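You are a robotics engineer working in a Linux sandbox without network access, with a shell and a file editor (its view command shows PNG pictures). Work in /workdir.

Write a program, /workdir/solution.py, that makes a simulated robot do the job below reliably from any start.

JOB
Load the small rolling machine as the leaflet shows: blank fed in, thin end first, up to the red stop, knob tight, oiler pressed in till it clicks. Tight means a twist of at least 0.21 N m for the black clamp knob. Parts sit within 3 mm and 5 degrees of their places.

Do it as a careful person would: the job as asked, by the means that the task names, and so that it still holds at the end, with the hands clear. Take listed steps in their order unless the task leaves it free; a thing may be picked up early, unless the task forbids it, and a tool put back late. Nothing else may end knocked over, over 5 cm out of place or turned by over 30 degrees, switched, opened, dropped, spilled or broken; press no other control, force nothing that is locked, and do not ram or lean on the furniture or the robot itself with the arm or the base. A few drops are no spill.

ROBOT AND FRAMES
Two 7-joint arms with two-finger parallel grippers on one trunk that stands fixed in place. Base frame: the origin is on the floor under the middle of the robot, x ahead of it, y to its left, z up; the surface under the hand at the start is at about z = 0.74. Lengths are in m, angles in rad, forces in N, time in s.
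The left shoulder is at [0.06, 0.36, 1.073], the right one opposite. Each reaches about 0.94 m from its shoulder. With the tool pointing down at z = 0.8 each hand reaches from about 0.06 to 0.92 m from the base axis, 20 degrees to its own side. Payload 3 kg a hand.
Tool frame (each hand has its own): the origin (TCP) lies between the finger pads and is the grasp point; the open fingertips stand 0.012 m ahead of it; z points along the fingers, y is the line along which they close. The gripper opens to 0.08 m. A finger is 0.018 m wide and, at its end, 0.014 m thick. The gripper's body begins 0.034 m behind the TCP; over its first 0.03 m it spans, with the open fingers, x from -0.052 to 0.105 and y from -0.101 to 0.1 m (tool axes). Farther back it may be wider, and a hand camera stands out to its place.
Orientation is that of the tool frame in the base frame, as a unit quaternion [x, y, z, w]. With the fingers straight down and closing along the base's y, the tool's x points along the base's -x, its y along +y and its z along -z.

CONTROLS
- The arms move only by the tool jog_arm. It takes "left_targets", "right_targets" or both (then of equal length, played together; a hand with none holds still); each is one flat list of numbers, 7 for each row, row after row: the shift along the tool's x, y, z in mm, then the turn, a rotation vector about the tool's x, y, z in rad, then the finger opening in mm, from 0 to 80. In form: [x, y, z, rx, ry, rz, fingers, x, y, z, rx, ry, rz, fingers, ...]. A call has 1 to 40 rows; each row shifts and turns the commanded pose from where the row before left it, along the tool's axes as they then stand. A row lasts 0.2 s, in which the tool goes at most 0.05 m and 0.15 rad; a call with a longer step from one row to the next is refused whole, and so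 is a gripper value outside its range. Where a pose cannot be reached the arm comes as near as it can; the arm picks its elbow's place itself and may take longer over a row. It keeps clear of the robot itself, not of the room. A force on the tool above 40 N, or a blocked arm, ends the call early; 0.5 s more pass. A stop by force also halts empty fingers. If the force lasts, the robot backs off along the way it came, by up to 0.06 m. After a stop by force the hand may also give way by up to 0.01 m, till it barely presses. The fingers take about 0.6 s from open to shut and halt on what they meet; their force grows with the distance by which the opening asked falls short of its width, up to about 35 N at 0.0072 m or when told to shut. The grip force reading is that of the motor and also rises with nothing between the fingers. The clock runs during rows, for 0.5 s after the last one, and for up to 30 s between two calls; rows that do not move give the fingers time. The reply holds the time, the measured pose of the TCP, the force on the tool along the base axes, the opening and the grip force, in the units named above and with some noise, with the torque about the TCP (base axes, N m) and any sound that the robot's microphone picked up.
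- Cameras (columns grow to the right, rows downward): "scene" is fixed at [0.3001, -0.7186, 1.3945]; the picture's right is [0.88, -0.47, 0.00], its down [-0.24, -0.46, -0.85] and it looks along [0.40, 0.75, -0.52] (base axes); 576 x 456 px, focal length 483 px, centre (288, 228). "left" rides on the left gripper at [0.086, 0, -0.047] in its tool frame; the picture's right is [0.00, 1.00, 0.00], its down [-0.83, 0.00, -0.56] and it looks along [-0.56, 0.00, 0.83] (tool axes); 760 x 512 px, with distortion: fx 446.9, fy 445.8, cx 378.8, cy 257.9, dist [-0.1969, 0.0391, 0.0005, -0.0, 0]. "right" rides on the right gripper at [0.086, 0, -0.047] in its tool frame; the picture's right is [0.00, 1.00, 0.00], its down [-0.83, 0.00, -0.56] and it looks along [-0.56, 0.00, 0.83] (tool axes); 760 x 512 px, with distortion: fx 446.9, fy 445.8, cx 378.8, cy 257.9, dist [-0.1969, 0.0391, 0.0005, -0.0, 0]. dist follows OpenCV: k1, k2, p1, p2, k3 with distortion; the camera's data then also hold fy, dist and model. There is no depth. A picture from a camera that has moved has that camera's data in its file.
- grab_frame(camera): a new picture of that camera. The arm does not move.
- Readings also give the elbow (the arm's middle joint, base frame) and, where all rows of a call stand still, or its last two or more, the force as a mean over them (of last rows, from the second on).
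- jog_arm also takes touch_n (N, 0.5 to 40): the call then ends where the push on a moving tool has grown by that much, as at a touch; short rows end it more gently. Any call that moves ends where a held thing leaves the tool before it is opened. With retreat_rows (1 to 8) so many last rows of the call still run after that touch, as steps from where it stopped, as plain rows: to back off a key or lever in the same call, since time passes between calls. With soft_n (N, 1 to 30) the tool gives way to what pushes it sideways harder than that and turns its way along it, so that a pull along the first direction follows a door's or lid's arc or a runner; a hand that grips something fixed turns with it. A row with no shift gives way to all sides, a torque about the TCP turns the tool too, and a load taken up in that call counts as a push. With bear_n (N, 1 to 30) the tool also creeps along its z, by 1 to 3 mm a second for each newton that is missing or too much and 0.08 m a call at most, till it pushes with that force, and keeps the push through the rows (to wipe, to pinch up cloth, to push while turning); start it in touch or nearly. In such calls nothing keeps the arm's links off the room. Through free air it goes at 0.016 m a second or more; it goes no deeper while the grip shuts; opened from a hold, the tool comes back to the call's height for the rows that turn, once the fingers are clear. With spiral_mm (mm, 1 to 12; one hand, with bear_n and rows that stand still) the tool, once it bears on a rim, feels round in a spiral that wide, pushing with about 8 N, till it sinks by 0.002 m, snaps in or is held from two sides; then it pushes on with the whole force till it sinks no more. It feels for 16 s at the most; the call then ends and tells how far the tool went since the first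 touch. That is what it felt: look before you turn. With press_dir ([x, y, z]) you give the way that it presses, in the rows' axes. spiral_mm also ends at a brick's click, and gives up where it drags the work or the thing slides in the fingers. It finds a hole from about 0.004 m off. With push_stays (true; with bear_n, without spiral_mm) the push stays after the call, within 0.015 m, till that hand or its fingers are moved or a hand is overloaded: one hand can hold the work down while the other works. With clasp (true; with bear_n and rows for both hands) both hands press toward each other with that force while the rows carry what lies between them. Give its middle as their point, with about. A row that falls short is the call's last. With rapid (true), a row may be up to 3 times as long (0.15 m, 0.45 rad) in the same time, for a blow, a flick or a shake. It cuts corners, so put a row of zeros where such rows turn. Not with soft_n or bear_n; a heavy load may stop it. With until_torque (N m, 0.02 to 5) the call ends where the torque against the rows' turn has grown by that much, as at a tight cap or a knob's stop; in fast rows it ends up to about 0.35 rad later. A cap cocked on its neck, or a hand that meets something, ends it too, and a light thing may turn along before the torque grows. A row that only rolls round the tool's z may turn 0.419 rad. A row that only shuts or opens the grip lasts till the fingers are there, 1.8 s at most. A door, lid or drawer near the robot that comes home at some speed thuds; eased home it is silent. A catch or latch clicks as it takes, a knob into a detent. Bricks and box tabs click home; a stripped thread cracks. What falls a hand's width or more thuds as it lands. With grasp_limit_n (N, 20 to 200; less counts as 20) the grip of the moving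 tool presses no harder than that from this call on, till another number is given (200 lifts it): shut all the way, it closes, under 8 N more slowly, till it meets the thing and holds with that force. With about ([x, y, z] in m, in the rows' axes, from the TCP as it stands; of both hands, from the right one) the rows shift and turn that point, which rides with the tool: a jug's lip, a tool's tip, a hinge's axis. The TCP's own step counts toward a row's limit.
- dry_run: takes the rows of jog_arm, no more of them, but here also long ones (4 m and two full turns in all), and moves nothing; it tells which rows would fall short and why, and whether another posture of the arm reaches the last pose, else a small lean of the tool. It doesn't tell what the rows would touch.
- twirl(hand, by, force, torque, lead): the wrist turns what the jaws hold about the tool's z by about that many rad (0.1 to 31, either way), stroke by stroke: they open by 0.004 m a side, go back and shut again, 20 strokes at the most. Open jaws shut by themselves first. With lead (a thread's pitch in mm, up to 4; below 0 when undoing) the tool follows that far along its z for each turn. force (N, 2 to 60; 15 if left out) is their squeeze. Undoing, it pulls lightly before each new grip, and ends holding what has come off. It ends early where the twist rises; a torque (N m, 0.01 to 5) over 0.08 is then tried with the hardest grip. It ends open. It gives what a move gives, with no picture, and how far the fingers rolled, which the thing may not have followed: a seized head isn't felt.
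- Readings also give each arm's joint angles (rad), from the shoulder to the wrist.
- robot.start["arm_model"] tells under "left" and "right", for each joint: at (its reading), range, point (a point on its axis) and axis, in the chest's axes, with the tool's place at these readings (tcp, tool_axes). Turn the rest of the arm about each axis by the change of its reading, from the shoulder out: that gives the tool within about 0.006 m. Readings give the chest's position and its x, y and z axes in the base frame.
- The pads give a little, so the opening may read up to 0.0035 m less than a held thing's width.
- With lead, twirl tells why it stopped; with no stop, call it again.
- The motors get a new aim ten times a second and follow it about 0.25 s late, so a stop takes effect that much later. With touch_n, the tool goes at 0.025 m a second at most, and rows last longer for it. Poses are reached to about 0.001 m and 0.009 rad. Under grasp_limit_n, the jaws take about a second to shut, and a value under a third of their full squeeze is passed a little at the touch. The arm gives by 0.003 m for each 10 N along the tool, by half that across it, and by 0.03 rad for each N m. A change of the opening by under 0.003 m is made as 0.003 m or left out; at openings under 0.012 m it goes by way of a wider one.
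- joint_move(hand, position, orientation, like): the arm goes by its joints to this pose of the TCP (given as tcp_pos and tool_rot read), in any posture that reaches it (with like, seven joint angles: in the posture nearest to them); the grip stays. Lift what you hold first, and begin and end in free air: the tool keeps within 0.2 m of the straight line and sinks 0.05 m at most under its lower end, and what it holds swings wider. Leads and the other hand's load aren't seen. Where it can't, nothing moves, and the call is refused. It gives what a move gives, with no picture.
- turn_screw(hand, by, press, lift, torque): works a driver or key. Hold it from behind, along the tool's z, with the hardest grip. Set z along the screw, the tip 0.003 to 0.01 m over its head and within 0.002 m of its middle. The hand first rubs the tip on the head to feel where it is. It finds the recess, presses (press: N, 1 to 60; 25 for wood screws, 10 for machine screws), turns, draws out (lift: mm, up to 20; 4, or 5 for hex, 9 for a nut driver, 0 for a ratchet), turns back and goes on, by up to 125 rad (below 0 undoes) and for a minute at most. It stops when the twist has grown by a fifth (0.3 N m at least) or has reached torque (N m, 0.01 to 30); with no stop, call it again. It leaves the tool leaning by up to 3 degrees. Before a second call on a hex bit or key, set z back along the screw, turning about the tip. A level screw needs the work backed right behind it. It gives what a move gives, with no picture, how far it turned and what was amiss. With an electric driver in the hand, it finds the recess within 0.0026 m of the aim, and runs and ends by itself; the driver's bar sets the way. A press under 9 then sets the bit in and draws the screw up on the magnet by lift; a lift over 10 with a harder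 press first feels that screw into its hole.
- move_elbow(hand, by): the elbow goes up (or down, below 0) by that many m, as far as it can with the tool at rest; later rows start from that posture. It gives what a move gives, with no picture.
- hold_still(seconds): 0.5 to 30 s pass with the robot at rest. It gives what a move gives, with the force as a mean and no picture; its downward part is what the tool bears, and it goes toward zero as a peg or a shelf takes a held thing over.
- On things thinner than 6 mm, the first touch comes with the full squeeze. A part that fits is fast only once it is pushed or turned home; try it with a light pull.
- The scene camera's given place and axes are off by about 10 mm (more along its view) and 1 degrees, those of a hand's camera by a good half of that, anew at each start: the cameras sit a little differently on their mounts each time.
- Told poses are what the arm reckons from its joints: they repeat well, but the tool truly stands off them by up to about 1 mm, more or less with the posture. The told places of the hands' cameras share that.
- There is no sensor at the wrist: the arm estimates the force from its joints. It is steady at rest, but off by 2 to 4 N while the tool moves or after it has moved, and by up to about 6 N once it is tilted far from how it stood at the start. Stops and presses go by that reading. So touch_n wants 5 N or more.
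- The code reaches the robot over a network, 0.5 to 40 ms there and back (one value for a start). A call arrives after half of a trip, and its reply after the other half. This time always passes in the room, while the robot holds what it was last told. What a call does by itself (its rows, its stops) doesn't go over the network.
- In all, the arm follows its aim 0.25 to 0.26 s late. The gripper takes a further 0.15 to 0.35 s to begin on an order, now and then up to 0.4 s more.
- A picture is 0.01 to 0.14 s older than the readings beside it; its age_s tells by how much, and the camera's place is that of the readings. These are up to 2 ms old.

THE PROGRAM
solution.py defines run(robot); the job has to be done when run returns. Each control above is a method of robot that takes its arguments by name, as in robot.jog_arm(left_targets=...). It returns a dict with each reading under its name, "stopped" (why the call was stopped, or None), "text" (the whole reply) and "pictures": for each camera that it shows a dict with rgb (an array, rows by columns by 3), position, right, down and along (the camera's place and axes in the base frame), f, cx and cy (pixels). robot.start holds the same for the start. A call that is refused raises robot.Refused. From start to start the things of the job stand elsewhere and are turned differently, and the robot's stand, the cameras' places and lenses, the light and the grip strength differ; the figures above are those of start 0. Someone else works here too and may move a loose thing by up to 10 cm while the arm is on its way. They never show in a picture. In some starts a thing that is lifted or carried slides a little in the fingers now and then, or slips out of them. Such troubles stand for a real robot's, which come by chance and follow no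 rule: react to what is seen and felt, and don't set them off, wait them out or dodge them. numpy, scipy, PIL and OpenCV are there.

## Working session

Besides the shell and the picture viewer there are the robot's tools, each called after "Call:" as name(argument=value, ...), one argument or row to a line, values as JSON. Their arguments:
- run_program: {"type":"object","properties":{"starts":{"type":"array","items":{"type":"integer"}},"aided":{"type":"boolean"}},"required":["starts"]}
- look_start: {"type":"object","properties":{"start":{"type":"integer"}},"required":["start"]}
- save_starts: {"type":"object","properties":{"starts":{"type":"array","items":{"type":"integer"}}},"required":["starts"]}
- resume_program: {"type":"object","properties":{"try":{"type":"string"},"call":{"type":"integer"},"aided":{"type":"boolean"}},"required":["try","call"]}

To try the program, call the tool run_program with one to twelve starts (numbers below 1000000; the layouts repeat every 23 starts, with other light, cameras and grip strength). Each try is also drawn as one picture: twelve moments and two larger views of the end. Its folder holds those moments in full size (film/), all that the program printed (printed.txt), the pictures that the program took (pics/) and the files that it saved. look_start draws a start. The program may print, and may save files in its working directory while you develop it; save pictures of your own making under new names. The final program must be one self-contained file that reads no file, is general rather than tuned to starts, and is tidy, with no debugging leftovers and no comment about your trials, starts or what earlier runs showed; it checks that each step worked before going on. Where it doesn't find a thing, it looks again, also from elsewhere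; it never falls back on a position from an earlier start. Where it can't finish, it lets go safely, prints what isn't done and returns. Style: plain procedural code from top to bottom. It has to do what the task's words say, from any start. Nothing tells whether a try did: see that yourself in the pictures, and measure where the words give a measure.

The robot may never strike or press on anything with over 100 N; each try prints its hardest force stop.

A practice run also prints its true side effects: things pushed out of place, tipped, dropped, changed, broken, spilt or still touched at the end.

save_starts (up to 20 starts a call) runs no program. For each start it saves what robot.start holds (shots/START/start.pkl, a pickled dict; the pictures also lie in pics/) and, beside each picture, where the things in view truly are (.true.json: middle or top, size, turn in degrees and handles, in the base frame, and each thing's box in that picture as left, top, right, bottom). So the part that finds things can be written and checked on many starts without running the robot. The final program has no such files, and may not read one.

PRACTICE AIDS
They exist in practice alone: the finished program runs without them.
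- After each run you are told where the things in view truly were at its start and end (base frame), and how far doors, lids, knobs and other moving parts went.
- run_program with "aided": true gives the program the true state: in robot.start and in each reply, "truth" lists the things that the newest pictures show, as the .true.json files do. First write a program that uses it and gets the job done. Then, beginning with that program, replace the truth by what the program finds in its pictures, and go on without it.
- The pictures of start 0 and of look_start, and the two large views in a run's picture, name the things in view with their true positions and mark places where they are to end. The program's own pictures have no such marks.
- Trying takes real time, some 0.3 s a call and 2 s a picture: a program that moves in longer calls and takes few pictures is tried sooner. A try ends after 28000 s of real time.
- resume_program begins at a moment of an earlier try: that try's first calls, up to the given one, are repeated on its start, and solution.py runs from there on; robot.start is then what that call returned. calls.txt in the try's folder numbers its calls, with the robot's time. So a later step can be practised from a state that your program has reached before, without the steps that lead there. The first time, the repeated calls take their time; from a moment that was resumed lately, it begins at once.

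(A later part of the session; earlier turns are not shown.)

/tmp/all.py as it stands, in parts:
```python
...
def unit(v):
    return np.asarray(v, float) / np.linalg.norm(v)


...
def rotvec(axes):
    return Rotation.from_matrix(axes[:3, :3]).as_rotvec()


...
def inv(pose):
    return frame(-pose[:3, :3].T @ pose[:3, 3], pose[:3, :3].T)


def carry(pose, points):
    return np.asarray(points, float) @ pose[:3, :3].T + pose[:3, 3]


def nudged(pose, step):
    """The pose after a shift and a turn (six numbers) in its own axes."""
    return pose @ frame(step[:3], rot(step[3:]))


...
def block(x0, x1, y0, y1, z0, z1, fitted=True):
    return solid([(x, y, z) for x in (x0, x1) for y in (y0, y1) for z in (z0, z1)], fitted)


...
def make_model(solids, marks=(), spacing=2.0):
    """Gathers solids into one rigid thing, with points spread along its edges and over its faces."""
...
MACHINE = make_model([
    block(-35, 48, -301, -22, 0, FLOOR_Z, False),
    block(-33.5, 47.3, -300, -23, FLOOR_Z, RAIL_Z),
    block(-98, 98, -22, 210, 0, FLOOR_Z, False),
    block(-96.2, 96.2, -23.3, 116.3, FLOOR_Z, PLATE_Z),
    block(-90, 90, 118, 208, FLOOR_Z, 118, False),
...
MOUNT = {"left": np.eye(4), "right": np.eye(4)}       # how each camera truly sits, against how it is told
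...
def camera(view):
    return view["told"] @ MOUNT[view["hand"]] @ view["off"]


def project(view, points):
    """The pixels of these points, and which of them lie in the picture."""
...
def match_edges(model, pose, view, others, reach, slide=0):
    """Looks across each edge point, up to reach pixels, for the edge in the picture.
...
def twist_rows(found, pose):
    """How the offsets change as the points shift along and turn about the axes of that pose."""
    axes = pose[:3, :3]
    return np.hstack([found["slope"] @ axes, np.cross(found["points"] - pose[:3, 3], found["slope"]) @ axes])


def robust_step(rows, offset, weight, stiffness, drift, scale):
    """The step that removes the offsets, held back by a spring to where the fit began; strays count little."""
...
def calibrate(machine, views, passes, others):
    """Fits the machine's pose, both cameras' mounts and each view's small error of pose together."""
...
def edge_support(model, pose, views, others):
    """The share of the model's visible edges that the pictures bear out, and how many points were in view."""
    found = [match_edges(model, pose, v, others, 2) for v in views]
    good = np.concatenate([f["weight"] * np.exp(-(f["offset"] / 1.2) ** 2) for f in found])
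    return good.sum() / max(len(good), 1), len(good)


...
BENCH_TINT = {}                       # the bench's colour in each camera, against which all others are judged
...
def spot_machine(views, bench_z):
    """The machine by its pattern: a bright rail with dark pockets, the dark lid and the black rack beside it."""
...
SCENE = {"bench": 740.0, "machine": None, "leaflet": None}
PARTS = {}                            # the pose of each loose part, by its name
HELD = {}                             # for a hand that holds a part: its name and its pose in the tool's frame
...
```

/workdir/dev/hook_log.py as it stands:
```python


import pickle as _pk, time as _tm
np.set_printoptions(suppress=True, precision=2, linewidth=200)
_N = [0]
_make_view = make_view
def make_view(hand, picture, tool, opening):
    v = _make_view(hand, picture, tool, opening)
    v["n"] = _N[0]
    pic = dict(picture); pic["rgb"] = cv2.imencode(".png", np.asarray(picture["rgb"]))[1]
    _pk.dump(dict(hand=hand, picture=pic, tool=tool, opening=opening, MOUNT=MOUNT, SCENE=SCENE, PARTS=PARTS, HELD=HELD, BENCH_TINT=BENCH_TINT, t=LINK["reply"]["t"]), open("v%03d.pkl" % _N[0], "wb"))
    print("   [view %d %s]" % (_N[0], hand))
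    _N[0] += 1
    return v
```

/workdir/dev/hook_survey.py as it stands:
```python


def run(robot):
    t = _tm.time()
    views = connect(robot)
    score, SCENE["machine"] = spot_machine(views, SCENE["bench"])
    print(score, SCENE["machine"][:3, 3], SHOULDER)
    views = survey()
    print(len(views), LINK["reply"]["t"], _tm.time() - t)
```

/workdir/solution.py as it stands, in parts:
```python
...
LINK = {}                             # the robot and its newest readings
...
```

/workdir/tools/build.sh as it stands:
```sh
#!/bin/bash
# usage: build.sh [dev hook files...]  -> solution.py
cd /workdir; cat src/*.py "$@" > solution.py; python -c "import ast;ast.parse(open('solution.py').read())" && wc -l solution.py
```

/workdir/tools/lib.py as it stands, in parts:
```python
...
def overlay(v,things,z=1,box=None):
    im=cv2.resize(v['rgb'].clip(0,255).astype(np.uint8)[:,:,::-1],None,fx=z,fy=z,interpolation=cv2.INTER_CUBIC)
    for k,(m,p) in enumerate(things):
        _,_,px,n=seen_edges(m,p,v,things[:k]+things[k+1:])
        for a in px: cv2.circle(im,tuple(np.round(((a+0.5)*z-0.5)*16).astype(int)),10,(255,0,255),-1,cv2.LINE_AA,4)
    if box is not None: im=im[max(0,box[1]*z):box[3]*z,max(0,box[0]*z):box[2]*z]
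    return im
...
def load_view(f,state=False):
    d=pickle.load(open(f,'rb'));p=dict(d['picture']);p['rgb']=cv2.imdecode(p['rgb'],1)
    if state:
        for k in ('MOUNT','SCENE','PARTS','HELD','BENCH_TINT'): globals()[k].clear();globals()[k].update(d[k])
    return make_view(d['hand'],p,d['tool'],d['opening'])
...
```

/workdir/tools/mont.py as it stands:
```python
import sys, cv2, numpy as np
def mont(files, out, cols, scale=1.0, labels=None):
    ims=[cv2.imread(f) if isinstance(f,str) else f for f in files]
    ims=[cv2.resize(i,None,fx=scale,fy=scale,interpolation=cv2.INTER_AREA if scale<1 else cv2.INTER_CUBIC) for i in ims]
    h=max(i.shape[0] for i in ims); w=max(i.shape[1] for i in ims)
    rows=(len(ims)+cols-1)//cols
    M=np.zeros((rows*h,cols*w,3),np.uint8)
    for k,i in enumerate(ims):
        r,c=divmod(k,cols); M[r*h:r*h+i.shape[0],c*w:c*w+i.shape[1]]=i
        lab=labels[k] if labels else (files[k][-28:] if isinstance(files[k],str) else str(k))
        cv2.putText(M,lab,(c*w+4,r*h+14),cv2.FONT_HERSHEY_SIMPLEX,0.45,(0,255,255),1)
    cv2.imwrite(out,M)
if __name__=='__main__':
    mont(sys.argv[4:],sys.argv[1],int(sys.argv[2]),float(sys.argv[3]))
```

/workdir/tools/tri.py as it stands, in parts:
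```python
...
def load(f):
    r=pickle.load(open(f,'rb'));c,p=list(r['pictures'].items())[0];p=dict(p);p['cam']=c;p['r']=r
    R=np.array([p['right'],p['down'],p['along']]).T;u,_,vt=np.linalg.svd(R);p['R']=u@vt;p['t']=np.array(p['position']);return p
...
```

Call:
run_program(
  starts=[0,1,3],
)

```text
start 0: the program ran to its end; ended at 38 s after 22 calls; force stops 0; side effects: none; picture: runs/007_start0/film.png
truly, at the start (base frame, m): green vee rest middle [0.545, 0.207, 0.769], turned -159.0 degrees; green vee rest middle [0.64, -0.056, 0.769], turned -49.0 degrees; red depth stop middle [0.642, 0.34, 0.796], turned -84.0 degrees; bronze guide bush middle [0.678, 0.431, 0.756], turned 61.0 degrees; short steel blank middle [0.685, -0.07, 0.766], turned -90.0 degrees; blue pusher block middle [0.56, -0.096, 0.774], turned -103.0 degrees; clear die guard middle [0.786, -0.327, 0.803], turned -129.0 degrees; black clamp knob middle [0.617, -0.227, 0.752], turned -140.0 degrees; brass drip oiler middle [0.574, 0.325, 0.752], turned -116.0 degrees
truly, at the end (base frame, m): green vee rest middle [0.64, -0.056, 0.769], turned -49.0 degrees; red depth stop middle [0.642, 0.34, 0.796], turned -84.0 degrees; short steel blank middle [0.685, -0.07, 0.766], turned -90.0 degrees; blue pusher block middle [0.56, -0.096, 0.774], turned -103.0 degrees; clear die guard middle [0.786, -0.327, 0.803], turned -129.0 degrees; black clamp knob middle [0.617, -0.227, 0.752], turned -140.0 degrees; leaflet middle [1.088, 0.042, 0.873], turned -89.0 degrees
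   [view 0 left]
   [view 1 right]
0.7704349 [792. 140. 740.] {'left': array([  60.,  360., 1073.]), 'right': array([  60., -360., 1073.])}
   [view 2 right]
   [view 3 right]
   [view 4 right]
   [view 5 right]
   [view 6 right]
   [view 7 left]
   [view 8 left]
   [view 9 left]
   [view 10 left]
   [view 11 left]
10 37.7 35.11044406890869

start 1: the program ran to its end; ended at 39 s after 22 calls; force stops 0; side effects: none; picture: runs/007_start1/film.png
truly, at the start (base frame, m): green vee rest middle [0.665, -0.221, 0.769], turned 178.0 degrees; green vee rest middle [0.593, -0.16, 0.769], turned 134.0 degrees; red depth stop middle [0.603, 0.07, 0.796], turned -114.0 degrees; bronze guide bush middle [0.657, -0.014, 0.756], turned -107.0 degrees; short steel blank middle [0.735, -0.22, 0.766], turned -90.0 degrees; blue pusher block middle [0.681, -0.108, 0.774], turned 93.0 degrees; clear die guard middle [0.804, -0.496, 0.803], turned 45.0 degrees; black clamp knob middle [0.777, -0.2, 0.752], turned 34.0 degrees; brass drip oiler middle [0.704, 0.035, 0.756], turned -32.0 degrees
truly, at the end (base frame, m): green vee rest middle [0.665, -0.221, 0.769], turned 178.0 degrees; green vee rest middle [0.593, -0.16, 0.769], turned 134.0 degrees; red depth stop middle [0.603, 0.07, 0.796], turned -114.0 degrees; bronze guide bush middle [0.657, -0.014, 0.756], turned -107.0 degrees; short steel blank middle [0.735, -0.22, 0.766], turned -90.0 degrees; blue pusher block middle [0.681, -0.108, 0.774], turned 93.0 degrees; clear die guard middle [0.804, -0.496, 0.803], turned 45.0 degrees; black clamp knob middle [0.777, -0.2, 0.752], turned 34.0 degrees; brass drip oiler middle [0.704, 0.035, 0.756], turned -32.0 degrees; leaflet middle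 [1.052, -0.205, 0.873], turned -91.0 degrees
   [view 0 left]
   [view 1 right]
0.66429573 [824.  -4. 740.] {'left': array([  60.,  360., 1073.]), 'right': array([  60., -360., 1073.])}
   [view 2 right]
   [view 3 right]
   [view 4 right]
   [view 5 right]
   [view 6 right]
   [view 7 left]
   [view 8 left]
   [view 9 left]
   [view 10 left]
   [view 11 left]
10 39.1 37.82128429412842

start 3: the program ran to its end; ended at 39 s after 22 calls; force stops 0; side effects: none; picture: runs/007_start3/film.png
truly, at the start (base frame, m): green vee rest middle [0.727, -0.443, 0.769], turned 23.0 degrees; green vee rest middle [0.884, -0.43, 0.769], turned 110.0 degrees; red depth stop middle [0.753, 0.047, 0.796], turned -83.0 degrees; bronze guide bush middle [0.611, -0.222, 0.756], turned -125.0 degrees; short steel blank middle [0.685, -0.42, 0.766], turned -90.0 degrees; blue pusher block middle [0.614, -0.383, 0.774], turned -176.0 degrees; clear die guard middle [0.804, -0.564, 0.803], turned -99.0 degrees; black clamp knob middle [0.663, -0.614, 0.752], turned -145.0 degrees; brass drip oiler middle [0.541, -0.233, 0.752], turned 0.0 degrees
truly, at the end (base frame, m): green vee rest middle [0.727, -0.443, 0.769], turned 23.0 degrees; green vee rest middle [0.884, -0.43, 0.769], turned 110.0 degrees; red depth stop middle [0.753, 0.047, 0.796], turned -83.0 degrees; bronze guide bush middle [0.611, -0.222, 0.756], turned -125.0 degrees; short steel blank middle [0.685, -0.42, 0.766], turned -90.0 degrees; blue pusher block middle [0.614, -0.383, 0.774], turned -176.0 degrees; clear die guard middle [0.804, -0.564, 0.803], turned -99.0 degrees; black clamp knob middle [0.663, -0.614, 0.752], turned -145.0 degrees; brass drip oiler middle [0.541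, -0.233, 0.752], turned 0.0 degrees
   [view 0 left]
   [view 1 right]
0.6697742 [ 776. -196.  740.] {'left': array([  59.86,  359.82, 1073.1 ]), 'right': array([  60.14, -360.18, 1073.1 ])}
   [view 2 right]
   [view 3 right]
   [view 4 right]
   [view 5 right]
   [view 6 right]
   [view 7 left]
   [view 8 left]
   [view 9 left]
   [view 10 left]
   [view 11 left]
10 38.7 37.648022413253784
```

```bash
cd /workdir && sed -i 's/    print("   \[view %d %s\]" % (_N\[0\], hand))/    log("   [view %d %s]" % (_N[0], hand))/' dev/hook_log.py && cat >> dev/hook_log.py <<'EOF'


def log(*a):
    with open("log.txt", "a") as f:
        print("%6.1f" % LINK["reply"]["t"], *a, file=f)
EOF
sed -i 's/print(/log(/' dev/hook_survey.py && tools/build.sh dev/hook_log.py dev/hook_survey.py
```

```text
834 solution.py
```

Call:
run_program(
  starts=[7,8,13,14,15,21,22,5],
)

```text
start 7: the program ran to its end; ended at 37 s after 22 calls; force stops 0; side effects: none; picture: runs/008_start7/film.png
truly, at the start (base frame, m): green vee rest middle [0.609, 0.335, 0.769], turned -104.0 degrees; green vee rest middle [0.698, -0.356, 0.769], turned -86.0 degrees; red depth stop middle [0.724, 0.364, 0.796], turned -77.0 degrees; bronze guide bush middle [0.614, 0.064, 0.756], turned -10.0 degrees; short steel blank middle [0.609, -0.188, 0.747], turned -101.0 degrees; blue pusher block middle [0.555, 0.161, 0.774], turned 180.0 degrees; clear die guard middle [0.802, -0.24, 0.803], turned -54.0 degrees; black clamp knob middle [0.537, -0.191, 0.752], turned 140.0 degrees; brass drip oiler middle [0.555, 0.029, 0.752], turned -8.0 degrees
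truly, at the end (base frame, m): green vee rest middle [0.609, 0.335, 0.769], turned -104.0 degrees; green vee rest middle [0.698, -0.356, 0.769], turned -86.0 degrees; red depth stop middle [0.724, 0.364, 0.796], turned -77.0 degrees; bronze guide bush middle [0.614, 0.064, 0.756], turned -10.0 degrees; short steel blank middle [0.609, -0.188, 0.747], turned -101.0 degrees; blue pusher block middle [0.555, 0.161, 0.774], turned 180.0 degrees; clear die guard middle [0.802, -0.24, 0.803], turned -54.0 degrees; black clamp knob middle [0.537, -0.191, 0.752], turned 140.0 degrees; brass drip oiler middle [0.555, 0.029, 0.752], turned -8.0 degrees

start 8: the program ran to its end; ended at 38 s after 22 calls; force stops 0; side effects: none; picture: runs/008_start8/film.png
truly, at the start (base frame, m): green vee rest middle [0.598, -0.02, 0.769], turned 157.0 degrees; green vee rest middle [0.627, 0.344, 0.769], turned 72.0 degrees; red depth stop middle [0.558, 0.232, 0.796], turned -76.0 degrees; bronze guide bush middle [0.578, 0.116, 0.756], turned 105.0 degrees; short steel blank middle [0.685, -0.07, 0.766], turned -90.0 degrees; blue pusher block middle [0.605, -0.185, 0.774], turned -123.0 degrees; clear die guard middle [0.727, -0.333, 0.803], turned -169.0 degrees; black clamp knob middle [0.81, -0.26, 0.752], turned 165.0 degrees; brass drip oiler middle [0.725, -0.011, 0.752], turned -179.0 degrees
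truly, at the end (base frame, m): green vee rest middle [0.598, -0.02, 0.769], turned 157.0 degrees; green vee rest middle [0.627, 0.344, 0.769], turned 72.0 degrees; red depth stop middle [0.558, 0.232, 0.796], turned -76.0 degrees; bronze guide bush middle [0.578, 0.116, 0.756], turned 105.0 degrees; short steel blank middle [0.685, -0.07, 0.766], turned -90.0 degrees; blue pusher block middle [0.605, -0.185, 0.774], turned -123.0 degrees; clear die guard middle [0.727, -0.333, 0.803], turned -169.0 degrees; black clamp knob middle [0.81, -0.26, 0.752], turned 165.0 degrees; brass drip oiler middle [0.725, -0.011, 0.752], turned -179.0 degrees; leaflet middle [1.026, -0.052, 0.873], turned -85.0 degrees

start 13: the program ran to its end; ended at 37 s after 22 calls; force stops 0; side effects: none; picture: runs/008_start13/film.png
truly, at the start (base frame, m): green vee rest middle [0.648, -0.159, 0.769], turned 17.0 degrees; green vee rest middle [0.645, -0.072, 0.769], turned 101.0 degrees; red depth stop middle [0.792, 0.415, 0.796], turned -80.0 degrees; bronze guide bush middle [0.61, 0.117, 0.756], turned 18.0 degrees; short steel blank middle [0.735, -0.07, 0.766], turned -90.0 degrees; blue pusher block middle [0.664, -0.002, 0.774], turned -139.0 degrees; clear die guard middle [0.763, -0.341, 0.803], turned -128.0 degrees; black clamp knob middle [0.628, -0.228, 0.752], turned -113.0 degrees; brass drip oiler middle [0.72, 0.446, 0.752], turned -141.0 degrees
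truly, at the end (base frame, m): green vee rest middle [0.648, -0.159, 0.769], turned 17.0 degrees; green vee rest middle [0.645, -0.072, 0.769], turned 101.0 degrees; red depth stop middle [0.792, 0.415, 0.796], turned -80.0 degrees; bronze guide bush middle [0.61, 0.117, 0.756], turned 18.0 degrees; short steel blank middle [0.735, -0.07, 0.766], turned -90.0 degrees; blue pusher block middle [0.664, -0.002, 0.774], turned -139.0 degrees; clear die guard middle [0.763, -0.341, 0.803], turned -128.0 degrees; black clamp knob middle [0.628, -0.228, 0.752], turned -113.0 degrees; brass drip oiler middle [0.72, 0.446, 0.752], turned -141.0 degrees; leaflet middle [1.024, 0.012, 0.873], turned -99.0 degrees

start 14: the program ran to its end; ended at 37 s after 22 calls; force stops 0; side effects: none; picture: runs/008_start14/film.png
truly, at the start (base frame, m): green vee rest middle [0.545, 0.212, 0.769], turned 5.0 degrees; green vee rest middle [0.6, -0.194, 0.769], turned -106.0 degrees; red depth stop middle [0.642, 0.216, 0.796], turned -84.0 degrees; bronze guide bush middle [0.73, -0.041, 0.755], turned -116.0 degrees; short steel blank middle [0.685, -0.17, 0.766], turned -90.0 degrees; blue pusher block middle [0.56, 0.109, 0.774], turned 50.0 degrees; clear die guard middle [0.824, -0.159, 0.803], turned 78.0 degrees; black clamp knob middle [0.821, -0.37, 0.752], turned 175.0 degrees; brass drip oiler middle [0.56, 0.007, 0.752], turned 65.0 degrees
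truly, at the end (base frame, m): green vee rest middle [0.545, 0.212, 0.769], turned 5.0 degrees; green vee rest middle [0.6, -0.194, 0.769], turned -106.0 degrees; red depth stop middle [0.642, 0.216, 0.796], turned -84.0 degrees; bronze guide bush middle [0.73, -0.041, 0.755], turned -116.0 degrees; short steel blank middle [0.685, -0.17, 0.766], turned -90.0 degrees; blue pusher block middle [0.56, 0.109, 0.774], turned 50.0 degrees; clear die guard middle [0.824, -0.159, 0.803], turned 78.0 degrees; black clamp knob middle [0.821, -0.37, 0.752], turned 175.0 degrees; brass drip oiler middle [0.56, 0.007, 0.752], turned 65.0 degrees; leaflet middle [1.058, -0.151, 0.873], turned -88.0 degrees

start 15: the program ran to its end; ended at 37 s after 22 calls; force stops 0; side effects: none; picture: runs/008_start15/film.png
truly, at the start (base frame, m): green vee rest middle [0.546, 0.195, 0.769], turned 47.0 degrees; green vee rest middle [0.722, -0.188, 0.769], turned 173.0 degrees; red depth stop middle [0.641, 0.229, 0.796], turned -91.0 degrees; bronze guide bush middle [0.63, 0.157, 0.766], turned -90.0 degrees; short steel blank middle [0.635, -0.278, 0.747], turned -78.0 degrees; blue pusher block middle [0.556, -0.171, 0.774], turned -167.0 degrees; clear die guard middle [0.78, -0.347, 0.803], turned -25.0 degrees; black clamp knob middle [0.73, -0.026, 0.752], turned -80.0 degrees; brass drip oiler middle [0.6, 0.043, 0.752], turned -166.0 degrees; leaflet middle [0.98, -0.283, 0.873], turned -94.0 degrees
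truly, at the end (base frame, m): green vee rest middle [0.546, 0.195, 0.769], turned 47.0 degrees; green vee rest middle [0.722, -0.188, 0.769], turned 173.0 degrees; red depth stop middle [0.641, 0.229, 0.796], turned -91.0 degrees; bronze guide bush middle [0.63, 0.157, 0.766], turned -90.0 degrees; short steel blank middle [0.635, -0.278, 0.747], turned -78.0 degrees; blue pusher block middle [0.556, -0.171, 0.774], turned -167.0 degrees; clear die guard middle [0.78, -0.347, 0.803], turned -25.0 degrees; black clamp knob middle [0.73, -0.026, 0.752], turned -80.0 degrees; brass drip oiler middle [0.6, 0.043, 0.752], turned -166.0 degrees

start 21: the program ran to its end; ended at 38 s after 22 calls; force stops 0; side effects: none; picture: runs/008_start21/film.png
truly, at the start (base frame, m): green vee rest middle [0.616, 0.111, 0.769], turned -156.0 degrees; green vee rest middle [0.672, -0.314, 0.769], turned 83.0 degrees; red depth stop middle [0.6, 0.21, 0.796], turned -88.0 degrees; bronze guide bush middle [0.682, 0.302, 0.756], turned 134.0 degrees; short steel blank middle [0.735, -0.17, 0.766], turned -90.0 degrees; blue pusher block middle [0.659, -0.169, 0.774], turned -45.0 degrees; clear die guard middle [0.788, -0.423, 0.803], turned 74.0 degrees; black clamp knob middle [0.782, -0.225, 0.752], turned 78.0 degrees; brass drip oiler middle [0.725, 0.088, 0.752], turned 0.0 degrees
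truly, at the end (base frame, m): green vee rest middle [0.616, 0.111, 0.769], turned -156.0 degrees; green vee rest middle [0.672, -0.314, 0.769], turned 83.0 degrees; red depth stop middle [0.6, 0.21, 0.796], turned -88.0 degrees; bronze guide bush middle [0.682, 0.302, 0.756], turned 134.0 degrees; short steel blank middle [0.735, -0.17, 0.766], turned -90.0 degrees; blue pusher block middle [0.659, -0.169, 0.774], turned -45.0 degrees; clear die guard middle [0.788, -0.423, 0.803], turned 74.0 degrees; black clamp knob middle [0.782, -0.225, 0.752], turned 78.0 degrees; brass drip oiler middle [0.725, 0.088, 0.752], turned 0.0 degrees; leaflet middle [1.091, -0.197, 0.873], turned -72.0 degrees

start 22: the program ran to its end; ended at 39 s after 22 calls; force stops 0; side effects: none; picture: runs/008_start22/film.png
truly, at the start (base frame, m): green vee rest middle [0.588, 0.013, 0.769], turned -162.0 degrees; green vee rest middle [0.637, 0.078, 0.769], turned -63.0 degrees; red depth stop middle [0.621, 0.276, 0.796], turned -83.0 degrees; bronze guide bush middle [0.547, 0.186, 0.756], turned -79.0 degrees; short steel blank middle [0.56, -0.203, 0.747], turned 92.0 degrees; blue pusher block middle [0.878, -0.188, 0.774], turned 22.0 degrees; clear die guard middle [0.84, -0.386, 0.803], turned -131.0 degrees; black clamp knob middle [0.63, -0.113, 0.752], turned 155.0 degrees; brass drip oiler middle [0.54, 0.093, 0.752], turned -14.0 degrees
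truly, at the end (base frame, m): green vee rest middle [0.588, 0.013, 0.769], turned -162.0 degrees; green vee rest middle [0.637, 0.078, 0.769], turned -63.0 degrees; red depth stop middle [0.621, 0.276, 0.796], turned -83.0 degrees; short steel blank middle [0.56, -0.203, 0.747], turned 92.0 degrees; blue pusher block middle [0.878, -0.188, 0.774], turned 22.0 degrees; clear die guard middle [0.84, -0.386, 0.803], turned -131.0 degrees; black clamp knob middle [0.63, -0.113, 0.752], turned 155.0 degrees; leaflet middle [1.055, -0.082, 0.873], turned -95.0 degrees

start 5: the program ran to its end; ended at 37 s after 22 calls; force stops 0; side effects: none; picture: runs/008_start5/film.png
truly, at the start (base frame, m): green vee rest middle [0.57, 0.213, 0.769], turned 169.0 degrees; green vee rest middle [0.616, 0.014, 0.769], turned 101.0 degrees; red depth stop middle [0.763, 0.469, 0.796], turned -123.0 degrees; bronze guide bush middle [0.578, 0.356, 0.756], turned 145.0 degrees; short steel blank middle [0.685, -0.02, 0.766], turned -90.0 degrees; blue pusher block middle [0.668, -0.23, 0.774], turned 98.0 degrees; clear die guard middle [0.815, -0.273, 0.803], turned 98.0 degrees; black clamp knob middle [0.87, -0.113, 0.752], turned -81.0 degrees; brass drip oiler middle [0.609, -0.15, 0.752], turned -17.0 degrees
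truly, at the end (base frame, m): green vee rest middle [0.57, 0.213, 0.769], turned 169.0 degrees; green vee rest middle [0.616, 0.014, 0.769], turned 101.0 degrees; red depth stop middle [0.763, 0.469, 0.796], turned -123.0 degrees; bronze guide bush middle [0.578, 0.356, 0.756], turned 145.0 degrees; short steel blank middle [0.685, -0.02, 0.766], turned -90.0 degrees; blue pusher block middle [0.668, -0.23, 0.774], turned 98.0 degrees; clear die guard middle [0.815, -0.273, 0.803], turned 98.0 degrees; black clamp knob middle [0.87, -0.113, 0.752], turned -81.0 degrees; brass drip oiler middle [0.609, -0.15, 0.752], turned -17.0 degrees
```

```bash
cd /workdir && cat >> tools/lib.py <<'EOF'
MXY={0:(785,150),1:(835,0),2:(785,200),3:(785,-200),4:(835,150),5:(785,200),6:(785,0),7:(785,100),8:(785,150),9:(835,150),10:(785,150),11:(785,100),12:(785,150),13:(835,150),14:(785,50),15:(785,50),16:(835,0),17:(785,50),18:(835,100),19:(785,100),20:(835,0),21:(835,50),22:(785,100)}
SURV={int(d.split('start')[1]):d for d in sorted(glob.glob('/workdir/runs/00[78]_start*'))}
def reset():
    for h in MOUNT: MOUNT[h]=np.eye(4)
    BENCH_TINT.clear();PARTS.clear();HELD.clear();SCENE.update(bench=740.,machine=None,leaflet=None)
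def load_survey(s):
    reset();vs=[load_view(f'{SURV[s]}/v{i:03d}.pkl') for i in range(12)]
    return vs
def p6(P): return np.r_[P[:3,3],np.degrees(rotvec(P))]
EOF
cat > /tmp/t.py <<'EOF'
exec(open('/workdir/tools/lib.py').read())
for s in SURV:
    vs=load_survey(s);t=time.time()
    sc,M=spot_machine(vs[:2],740.)
    sc2,M=spot_machine(vs[2:],740.)
    t1=time.time()-t
    M=calibrate(M,vs[2:],[(3,20),(3,12),(3,6),(4,0),(3,0),(2,0),(2,0)],[])
    print(s,'%.2f %.2f'%(sc,sc2),p6(M)-np.r_[MXY[s],740,0,0,0],p6(MOUNT['left']),p6(MOUNT['right']),'%.2f'%edge_support(MACHINE,M,vs[2:],[])[0],'%.1f %.1f'%(t1,time.time()-t))
    if s==13: mont([overlay(v,[(MACHINE,M)]) for v in vs[2:]],'view/o.png',4,0.62)
EOF
python /tmp/t.py
```

```text
0 0.77 0.80 [-0.94 -2.43  0.26 -0.01  0.   -0.15] [ 7.44  3.27 -6.5   0.65 -0.15  0.9 ] [ 1.02 -1.8  -6.05  0.36  0.46  0.03] 0.72 1.3 1.9
1 0.66 0.75 [-1.08  1.25  0.16 -0.    0.    0.16] [ 4.25  0.17 -6.61 -0.27  0.26 -0.09] [4.52 9.39 5.11 0.01 0.01 0.05] 0.71 1.5 2.3
3 0.67 0.74 [ 0.24 -0.74  0.72  0.   -0.01 -0.05] [ 0.71 -3.69 -9.82  0.13 -0.58 -0.32] [ -9.31   4.89 -17.52   0.25   0.1    0.45] 0.75 1.7 2.4
13 0.72 0.76 [-0.22 -1.59  1.34 -0.   -0.   -0.15] [ 3.04 -0.09 -2.13 -0.49  0.2   0.35] [-0.06 -7.41  0.69 -0.56 -0.03 -0.18] 0.75 1.8 2.7
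14 0.69 0.70 [-1.07 -0.71  0.22 -0.   -0.    0.07] [ 7.47  0.88  6.68  0.15 -0.32  0.45] [  0.05  -4.11 -12.89   0.32   0.24   0.13] 0.74 1.6 2.2
15 0.75 0.78 [-0.82  0.47 -0.   -0.    0.    0.06] [ -0.83  -4.58 -10.34  -0.39  -0.51  -0.33] [-4.45 -6.47 -7.94 -0.56 -0.79  0.51] 0.70 1.4 2.0
21 0.71 0.81 [-1.11 -0.82  0.5  -0.01 -0.    0.04] [ 0.65 -0.3  -8.93 -0.42  0.23  0.17] [-0.83 -2.69 -3.35 -0.09  0.01  0.19] 0.75 1.4 2.1
22 0.77 0.81 [ 0.04 -1.33  0.64 -0.    0.   -0.08] [-1.47  1.33 11.47 -0.19  0.16  0.22] [-2.08 -1.96 -8.65 -0.37  0.66  0.06] 0.77 1.5 2.4
5 0.73 0.80 [-0.68  1.18  0.42 -0.01  0.    0.15] [-3.21  2.85  1.92 -0.1  -0.21 -0.48] [-3.23  5.73 -7.94 -0.29  0.17 -0.3 ] 0.75 2.0 2.9
7 0.76 0.80 [0.   1.63 0.22 0.   0.   0.14] [-3.14  5.37  5.75 -0.18  0.01  0.38] [-1.11 -0.32 -6.61  0.29  0.15 -0.05] 0.77 1.4 2.0
8 0.70 0.77 [-0.72  0.72  1.16 -0.01 -0.    0.15] [ -2.34   2.36 -10.37  -0.23  -0.25  -0.01] [-0.02  0.81 -3.31 -0.29 -0.02 -0.28] 0.76 1.9 2.6
```

View /workdir/view/o.png

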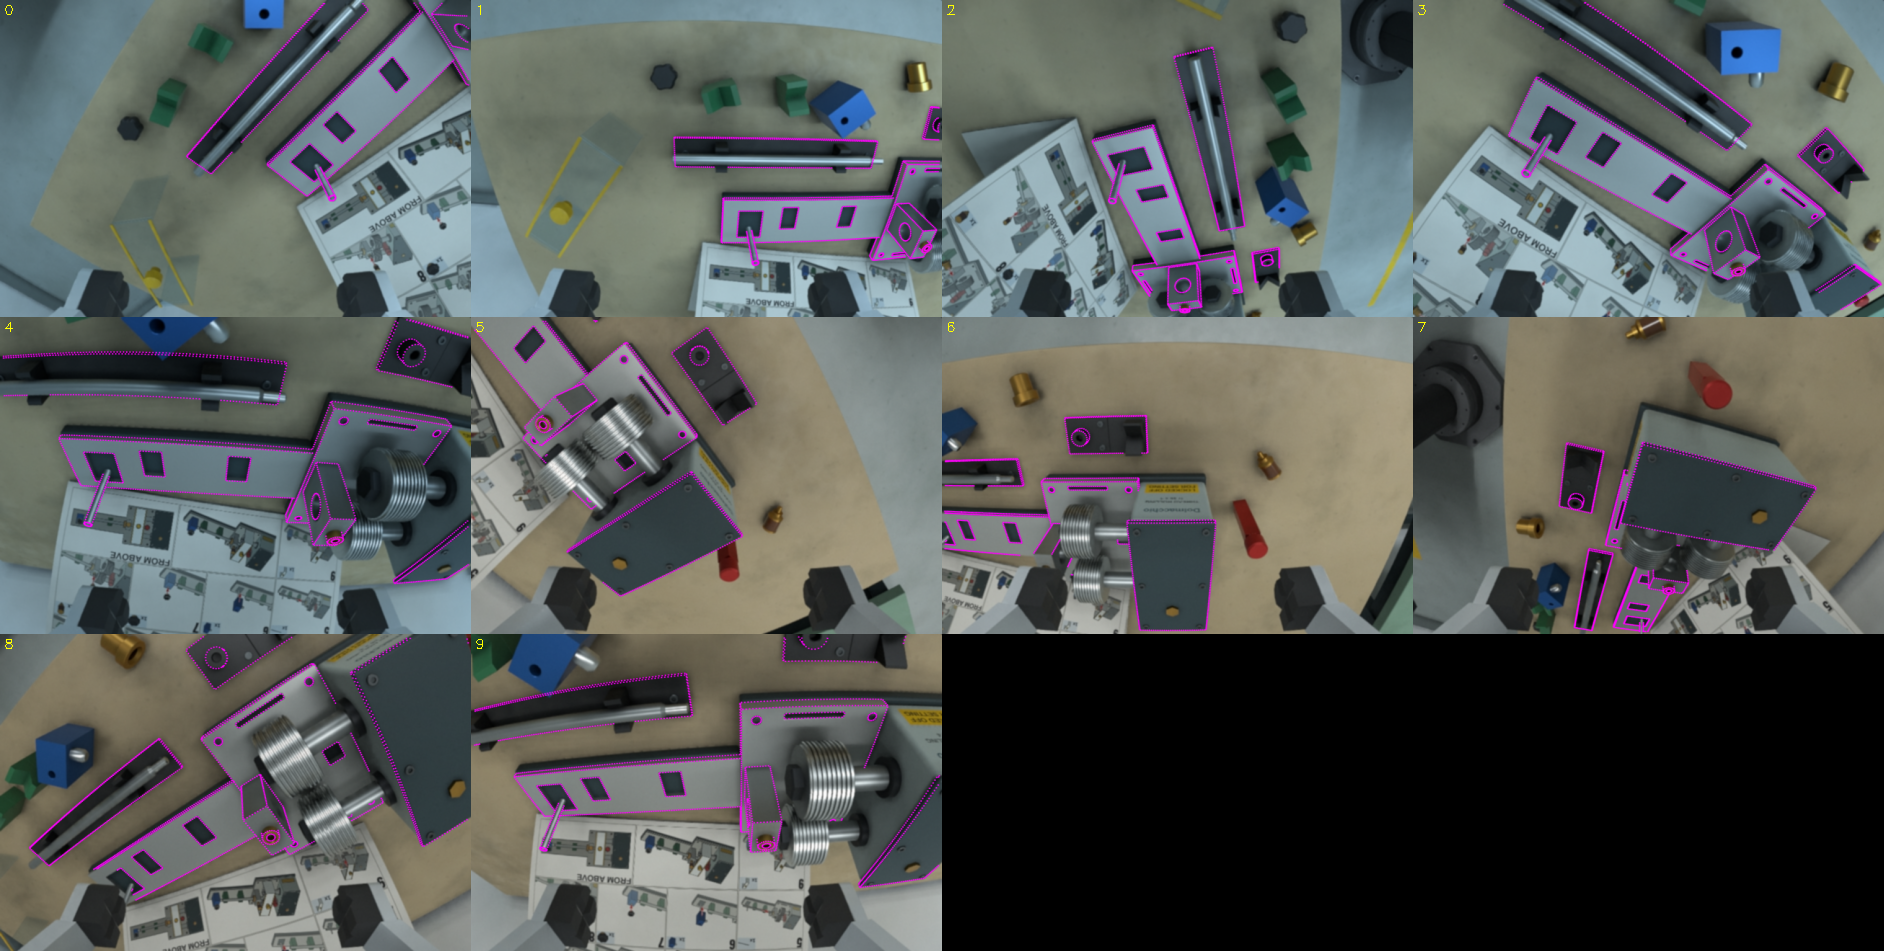

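```bash
cd /workdir && cat > /tmp/t.py <<'EOF'
exec(open('/workdir/tools/lib.py').read())
ims=[];C={}
for s in SURV:
    vs=load_survey(s)
    sc2,M=spot_machine(vs[2:],740.)
    M=calibrate(M,vs[2:],[(3,20),(3,12),(3,6),(4,0),(3,0),(2,0),(2,0)],[])
    C[s]=(M,dict(MOUNT))
    if s in (0,3,22):
      for v in (vs[3],vs[8]):
        v['off']=np.eye(4)
        im=cv2.resize(v['rgb'].clip(0,255).astype(np.uint8)[340:,60:260,::-1],None,fx=3,fy=3,interpolation=cv2.INTER_CUBIC)
        im=(255*(im/255.)**0.6).astype(np.uint8)
        m,p=v['fingers'][1]
        for c in m['solids'][0]['corners']:
            a=project(v,carry(p,c))[0]-(60,340)
            cv2.circle(im,tuple(np.round((a+.5)*3-.5).astype(int)),3,(255,0,255),-1)
        ims.append(im)
pickle.dump(C,open('tools/cals.pkl','wb'))
mont(ims,'view/o.png',3,1)
EOF
python /tmp/t.py
```

```text
(no output)
```

View /workdir/view/o.png

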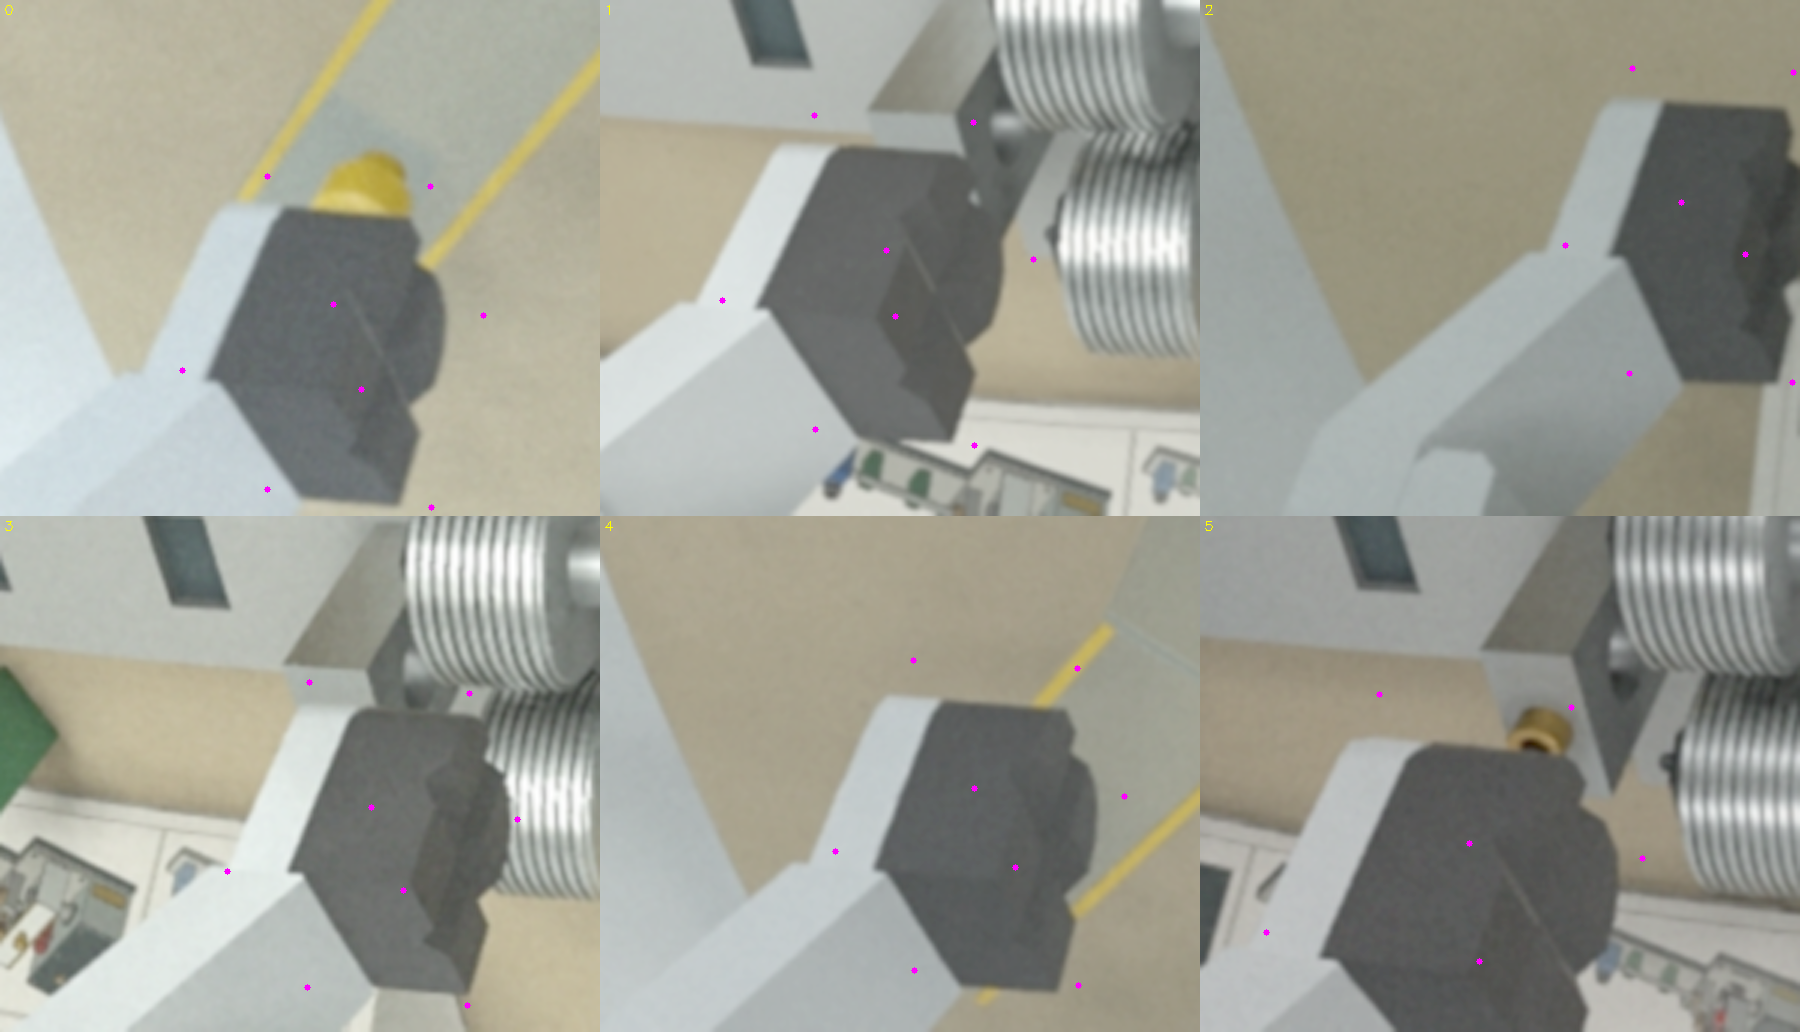

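```bash
cd /workdir && cat > /tmp/t.py <<'EOF'
exec(open('/workdir/tools/lib.py').read())
C=pickle.load(open('tools/cals.pkl','rb'))
def pad(p,sx):
    ya,yb,zt,zb=p;X=8.75
    L=[((X,ya,-6),(X,ya,7)),((-6,yb,zb),(6,yb,zb)),((X,3,zt),(X,8,zt)),((-X,3,zb),(-X,8,zb))]
    n=unit((sx,0,-1))
    return make_model([block(-1,1,4,5,0,1,False)],[[(np.array(a)*(sx,1,1),np.array(b)*(sx,1,1),n,n)] for a,b in L],1.0)
p=np.array([10.,10,9.5,-8.7])
V={s:load_survey(s) for s in SURV}
for it,(reach,slide) in enumerate([(6,12),(5,10),(4,10)]):
  out=[]
  for s in SURV:
    MOUNT.update(C[s][1])
    for vv in (V[s][2:7],V[s][7:]):
      r=[]
      for k,sx in enumerate((1,-1)):
        m=pad(p,sx);d=[]
        for v in vv:
            P=v['fingers'][k][1]
            f=match_edges(m,P,{**v,'fingers':[]},[],reach,slide)
            sl=f['slope']@P[:3,:3];src=m['source'][f['index']]
            d.append([np.median((f['offset']/sl[:,ax])[src==1+j]) if (src==1+j).any() else np.nan for j,ax in enumerate((1,1,2,2))])
        r+=list(np.nanmedian(d,0))
      out.append(r)
  out=np.array(out);dm=np.nanmean(out,0);print(dm,np.nanstd(out,0))
  p+=(dm[:4]+dm[4:])/2;print(p)
print(out)
print([v['fingers'][0][1][:3,3]-v['tool'][:3,3] for v in V[0][3:4]])
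EOF
python /tmp/t.py 2>&1 | grep -v Warn
```

```text
  r+=list(np.nanmedian(d,0))
[ 0.02 -2.11  1.49  1.27 -0.41 -1.93  1.01  1.04] [0.9  1.57 1.39 1.04 1.   1.24 1.5  0.96]
[ 9.8   7.98 10.75 -7.55]
[ 0.22 -0.04  0.39  1.08 -0.21 -0.7   0.82  1.06] [0.91 1.06 0.94 0.52 1.01 1.17 1.02 0.55]
[ 9.81  7.61 11.36 -6.48]
[ 0.23  1.46 -1.24 -0.44 -0.22  0.93 -0.88 -0.36] [0.92 1.02 0.83 0.91 1.02 1.24 1.07 0.76]
[ 9.81  8.8  10.29 -6.87]
[[-1.01  0.92 -2.59 -2.7   1.52  3.1  -0.23 -0.26]
 [-1.15 -0.06 -2.89 -2.15  1.18  2.22 -0.4  -0.1 ]
 [ 1.05  1.13 -0.31  0.82 -1.19 -0.91  0.43  0.37]
 [ 1.33  3.32 -1.23 -0.83 -1.08  1.14 -1.23 -1.06]
 [-0.53  0.83 -1.4  -0.22  0.21  1.35 -2.76 -2.3 ]
 [ 0.45  0.8  -0.2   0.88 -0.6  -0.47  0.9   0.59]
 [-0.58  2.61 -2.84   nan  0.65  3.05 -2.49   nan]
 [-0.08  2.6  -2.04 -1.01  0.19  2.66 -1.26 -1.12]
 [ 0.06 -0.01 -0.64 -0.18  0.93  0.87  0.37  0.9 ]
 [ 0.51  1.89 -2.08   nan  0.08  2.02 -0.95   nan]
 [ 0.2   1.38 -0.74 -0.5  -0.97  0.2  -2.29   nan]
 [ 1.17  2.13 -0.78  0.16 -0.83  0.06  0.23  0.16]
 [-0.42 -0.98 -0.42   nan  1.68  0.42 -0.15   nan]
 [ 0.66  1.82 -1.27 -0.73 -0.34  1.02 -0.98 -0.32]
 [-1.3   0.53 -1.82 -1.54  0.86  2.3  -1.65 -0.63]
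 [-0.92  1.28 -1.48   nan  0.15  1.95 -1.05   nan]
 [ 1.59  2.26 -1.66 -0.15 -1.56 -0.39 -2.71 -0.82]
 [ 0.94  2.14 -0.15  0.3  -0.46  0.63 -0.2   0.  ]
 [ 0.01  1.27 -0.78  0.05 -1.6  -0.92 -1.83 -1.35]
 [ 2.13  2.85 -1.02 -0.05 -1.96 -0.74 -0.26  0.03]
 [ 0.08  1.25 -0.52 -0.06 -0.88  0.65 -1.38 -0.21]
 [ 0.86  2.07 -0.44  0.02 -0.8   0.17  0.48  0.01]]
[array([-0.15, 40.  ,  0.17])]
```

```bash
cd /workdir && cat > /tmp/t.py <<'EOF'
exec(open('/workdir/tools/lib.py').read())
C=pickle.load(open('tools/cals.pkl','rb'))
def pad(p,sx):
    ya,yb,zt,zb=p;X=8.75
    L=[((X,ya,-5),(X,ya,7)),((-6,yb,zb),(6,yb,zb)),((X,3,zt),(X,8,zt)),((-X,3,zb),(-X,8,zb))]
    n=unit((sx,0,-1))
    return make_model([block(-1,1,4,5,0,1,False)],[[(np.array(a)*(sx,1,1),np.array(b)*(sx,1,1),n,n)] for a,b in L],1.0)
p=np.array([10.,9.3,9.5,-7.2])
V={s:load_survey(s) for s in SURV}
ims=[]
for it in range(4):
  out=[];sh=[]
  for s in SURV:
    MOUNT.update(C[s][1])
    for vv in (V[s][2:7],V[s][7:]):
      h=vv[0]['hand'];M0=MOUNT[h].copy()
      for reach,slide in ((3,14),(3,6),(3,0),(3,0)):
        F=[(v,k,match_edges(pad(p,sx),v['fingers'][k][1],{**v,'fingers':[]},[],reach,slide)) for k,sx in enumerate((1,-1)) for v in vv[:3]]
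        st=robust_step(np.vstack([-twist_rows(f,camera(v)) for v,k,f in F]),np.concatenate([f['offset'] for v,k,f in F]),np.concatenate([f['weight'] for v,k,f in F]),np.array([3,3,3,1e-5,1e-5,1e-5])**-2.,np.zeros(6),1.5)
        MOUNT[h]=nudged(MOUNT[h],st)
      sh.append((inv(M0)@MOUNT[h])[:3,3])
      d=[]
      for v,k,f in F:
          P=v['fingers'][k][1];sl=f['slope']@P[:3,:3];src=pad(p,1)['source'][f['index']]
          d.append([np.median((f['offset']/sl[:,ax])[src==1+j]) if (src==1+j).any() else np.nan for j,ax in enumerate((1,1,2,2))])
      out.append(np.nanmedian(d,0))
      if it==3 and s in(0,3,22):
          v={**vv[1],'fingers':[]};ims.append(overlay(v,[(pad(p,sx),vv[1]['fingers'][k][1]) for k,sx in enumerate((1,-1))],3,(60,340,260,512)))
  out=np.array(out);dm=np.nanmedian(out,0);sh=np.array(sh);print(dm,np.nanstd(out,0),'shift',sh.mean(0),sh.std(0))
  p+=dm;print(p)
print(sh.T)
mont(ims,'view/o.png',3,.8)
EOF
python /tmp/t.py 2>&1 | grep -v -e Warn -e nanmed
```

```text
[ 0.03 -0.05 -0.07 -0.11] [0.07 0.11 0.32 0.2 ] shift [-0.28  0.15 -1.2 ] [1.09 0.68 0.83]
[10.03  9.25  9.43 -7.31]
[ 0.01 -0.05  0.   -0.09] [0.06 0.13 0.33 0.17] shift [-0.28  0.18 -1.28] [1.08 0.68 0.84]
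[10.04  9.21  9.43 -7.4 ]
[ 0.01 -0.03 -0.03 -0.06] [0.07 0.11 0.34 0.16] shift [-0.34  0.27 -1.23] [1.06 0.67 0.94]
[10.04  9.18  9.4  -7.46]
[-0.   -0.03 -0.04 -0.05] [0.09 0.11 0.34 0.16] shift [-0.33  0.29 -1.26] [1.05 0.67 0.94]
[10.04  9.15  9.36 -7.51]
[[ 1.53  1.06 -0.96 -1.66  0.59 -0.6   0.75 -0.18  0.67 -0.74 -0.4  -1.32  1.09 -0.25  1.02  0.2  -1.59 -1.14 -1.71 -2.01 -0.13 -1.54]
 [ 0.08  0.65  1.49 -0.04 -0.01  0.87 -0.24  0.16  1.51  0.35 -0.71  0.29  2.06 -0.12 -0.45 -0.23  0.65  0.2   0.04  0.27 -0.47  0.1 ]
 [-0.79 -1.18 -1.92 -0.64 -2.01 -2.18  1.09  0.   -1.56  0.62 -2.18 -1.53 -1.92 -1.36 -1.47 -0.16 -1.29 -1.53 -2.51 -0.89 -2.49 -1.91]]
```

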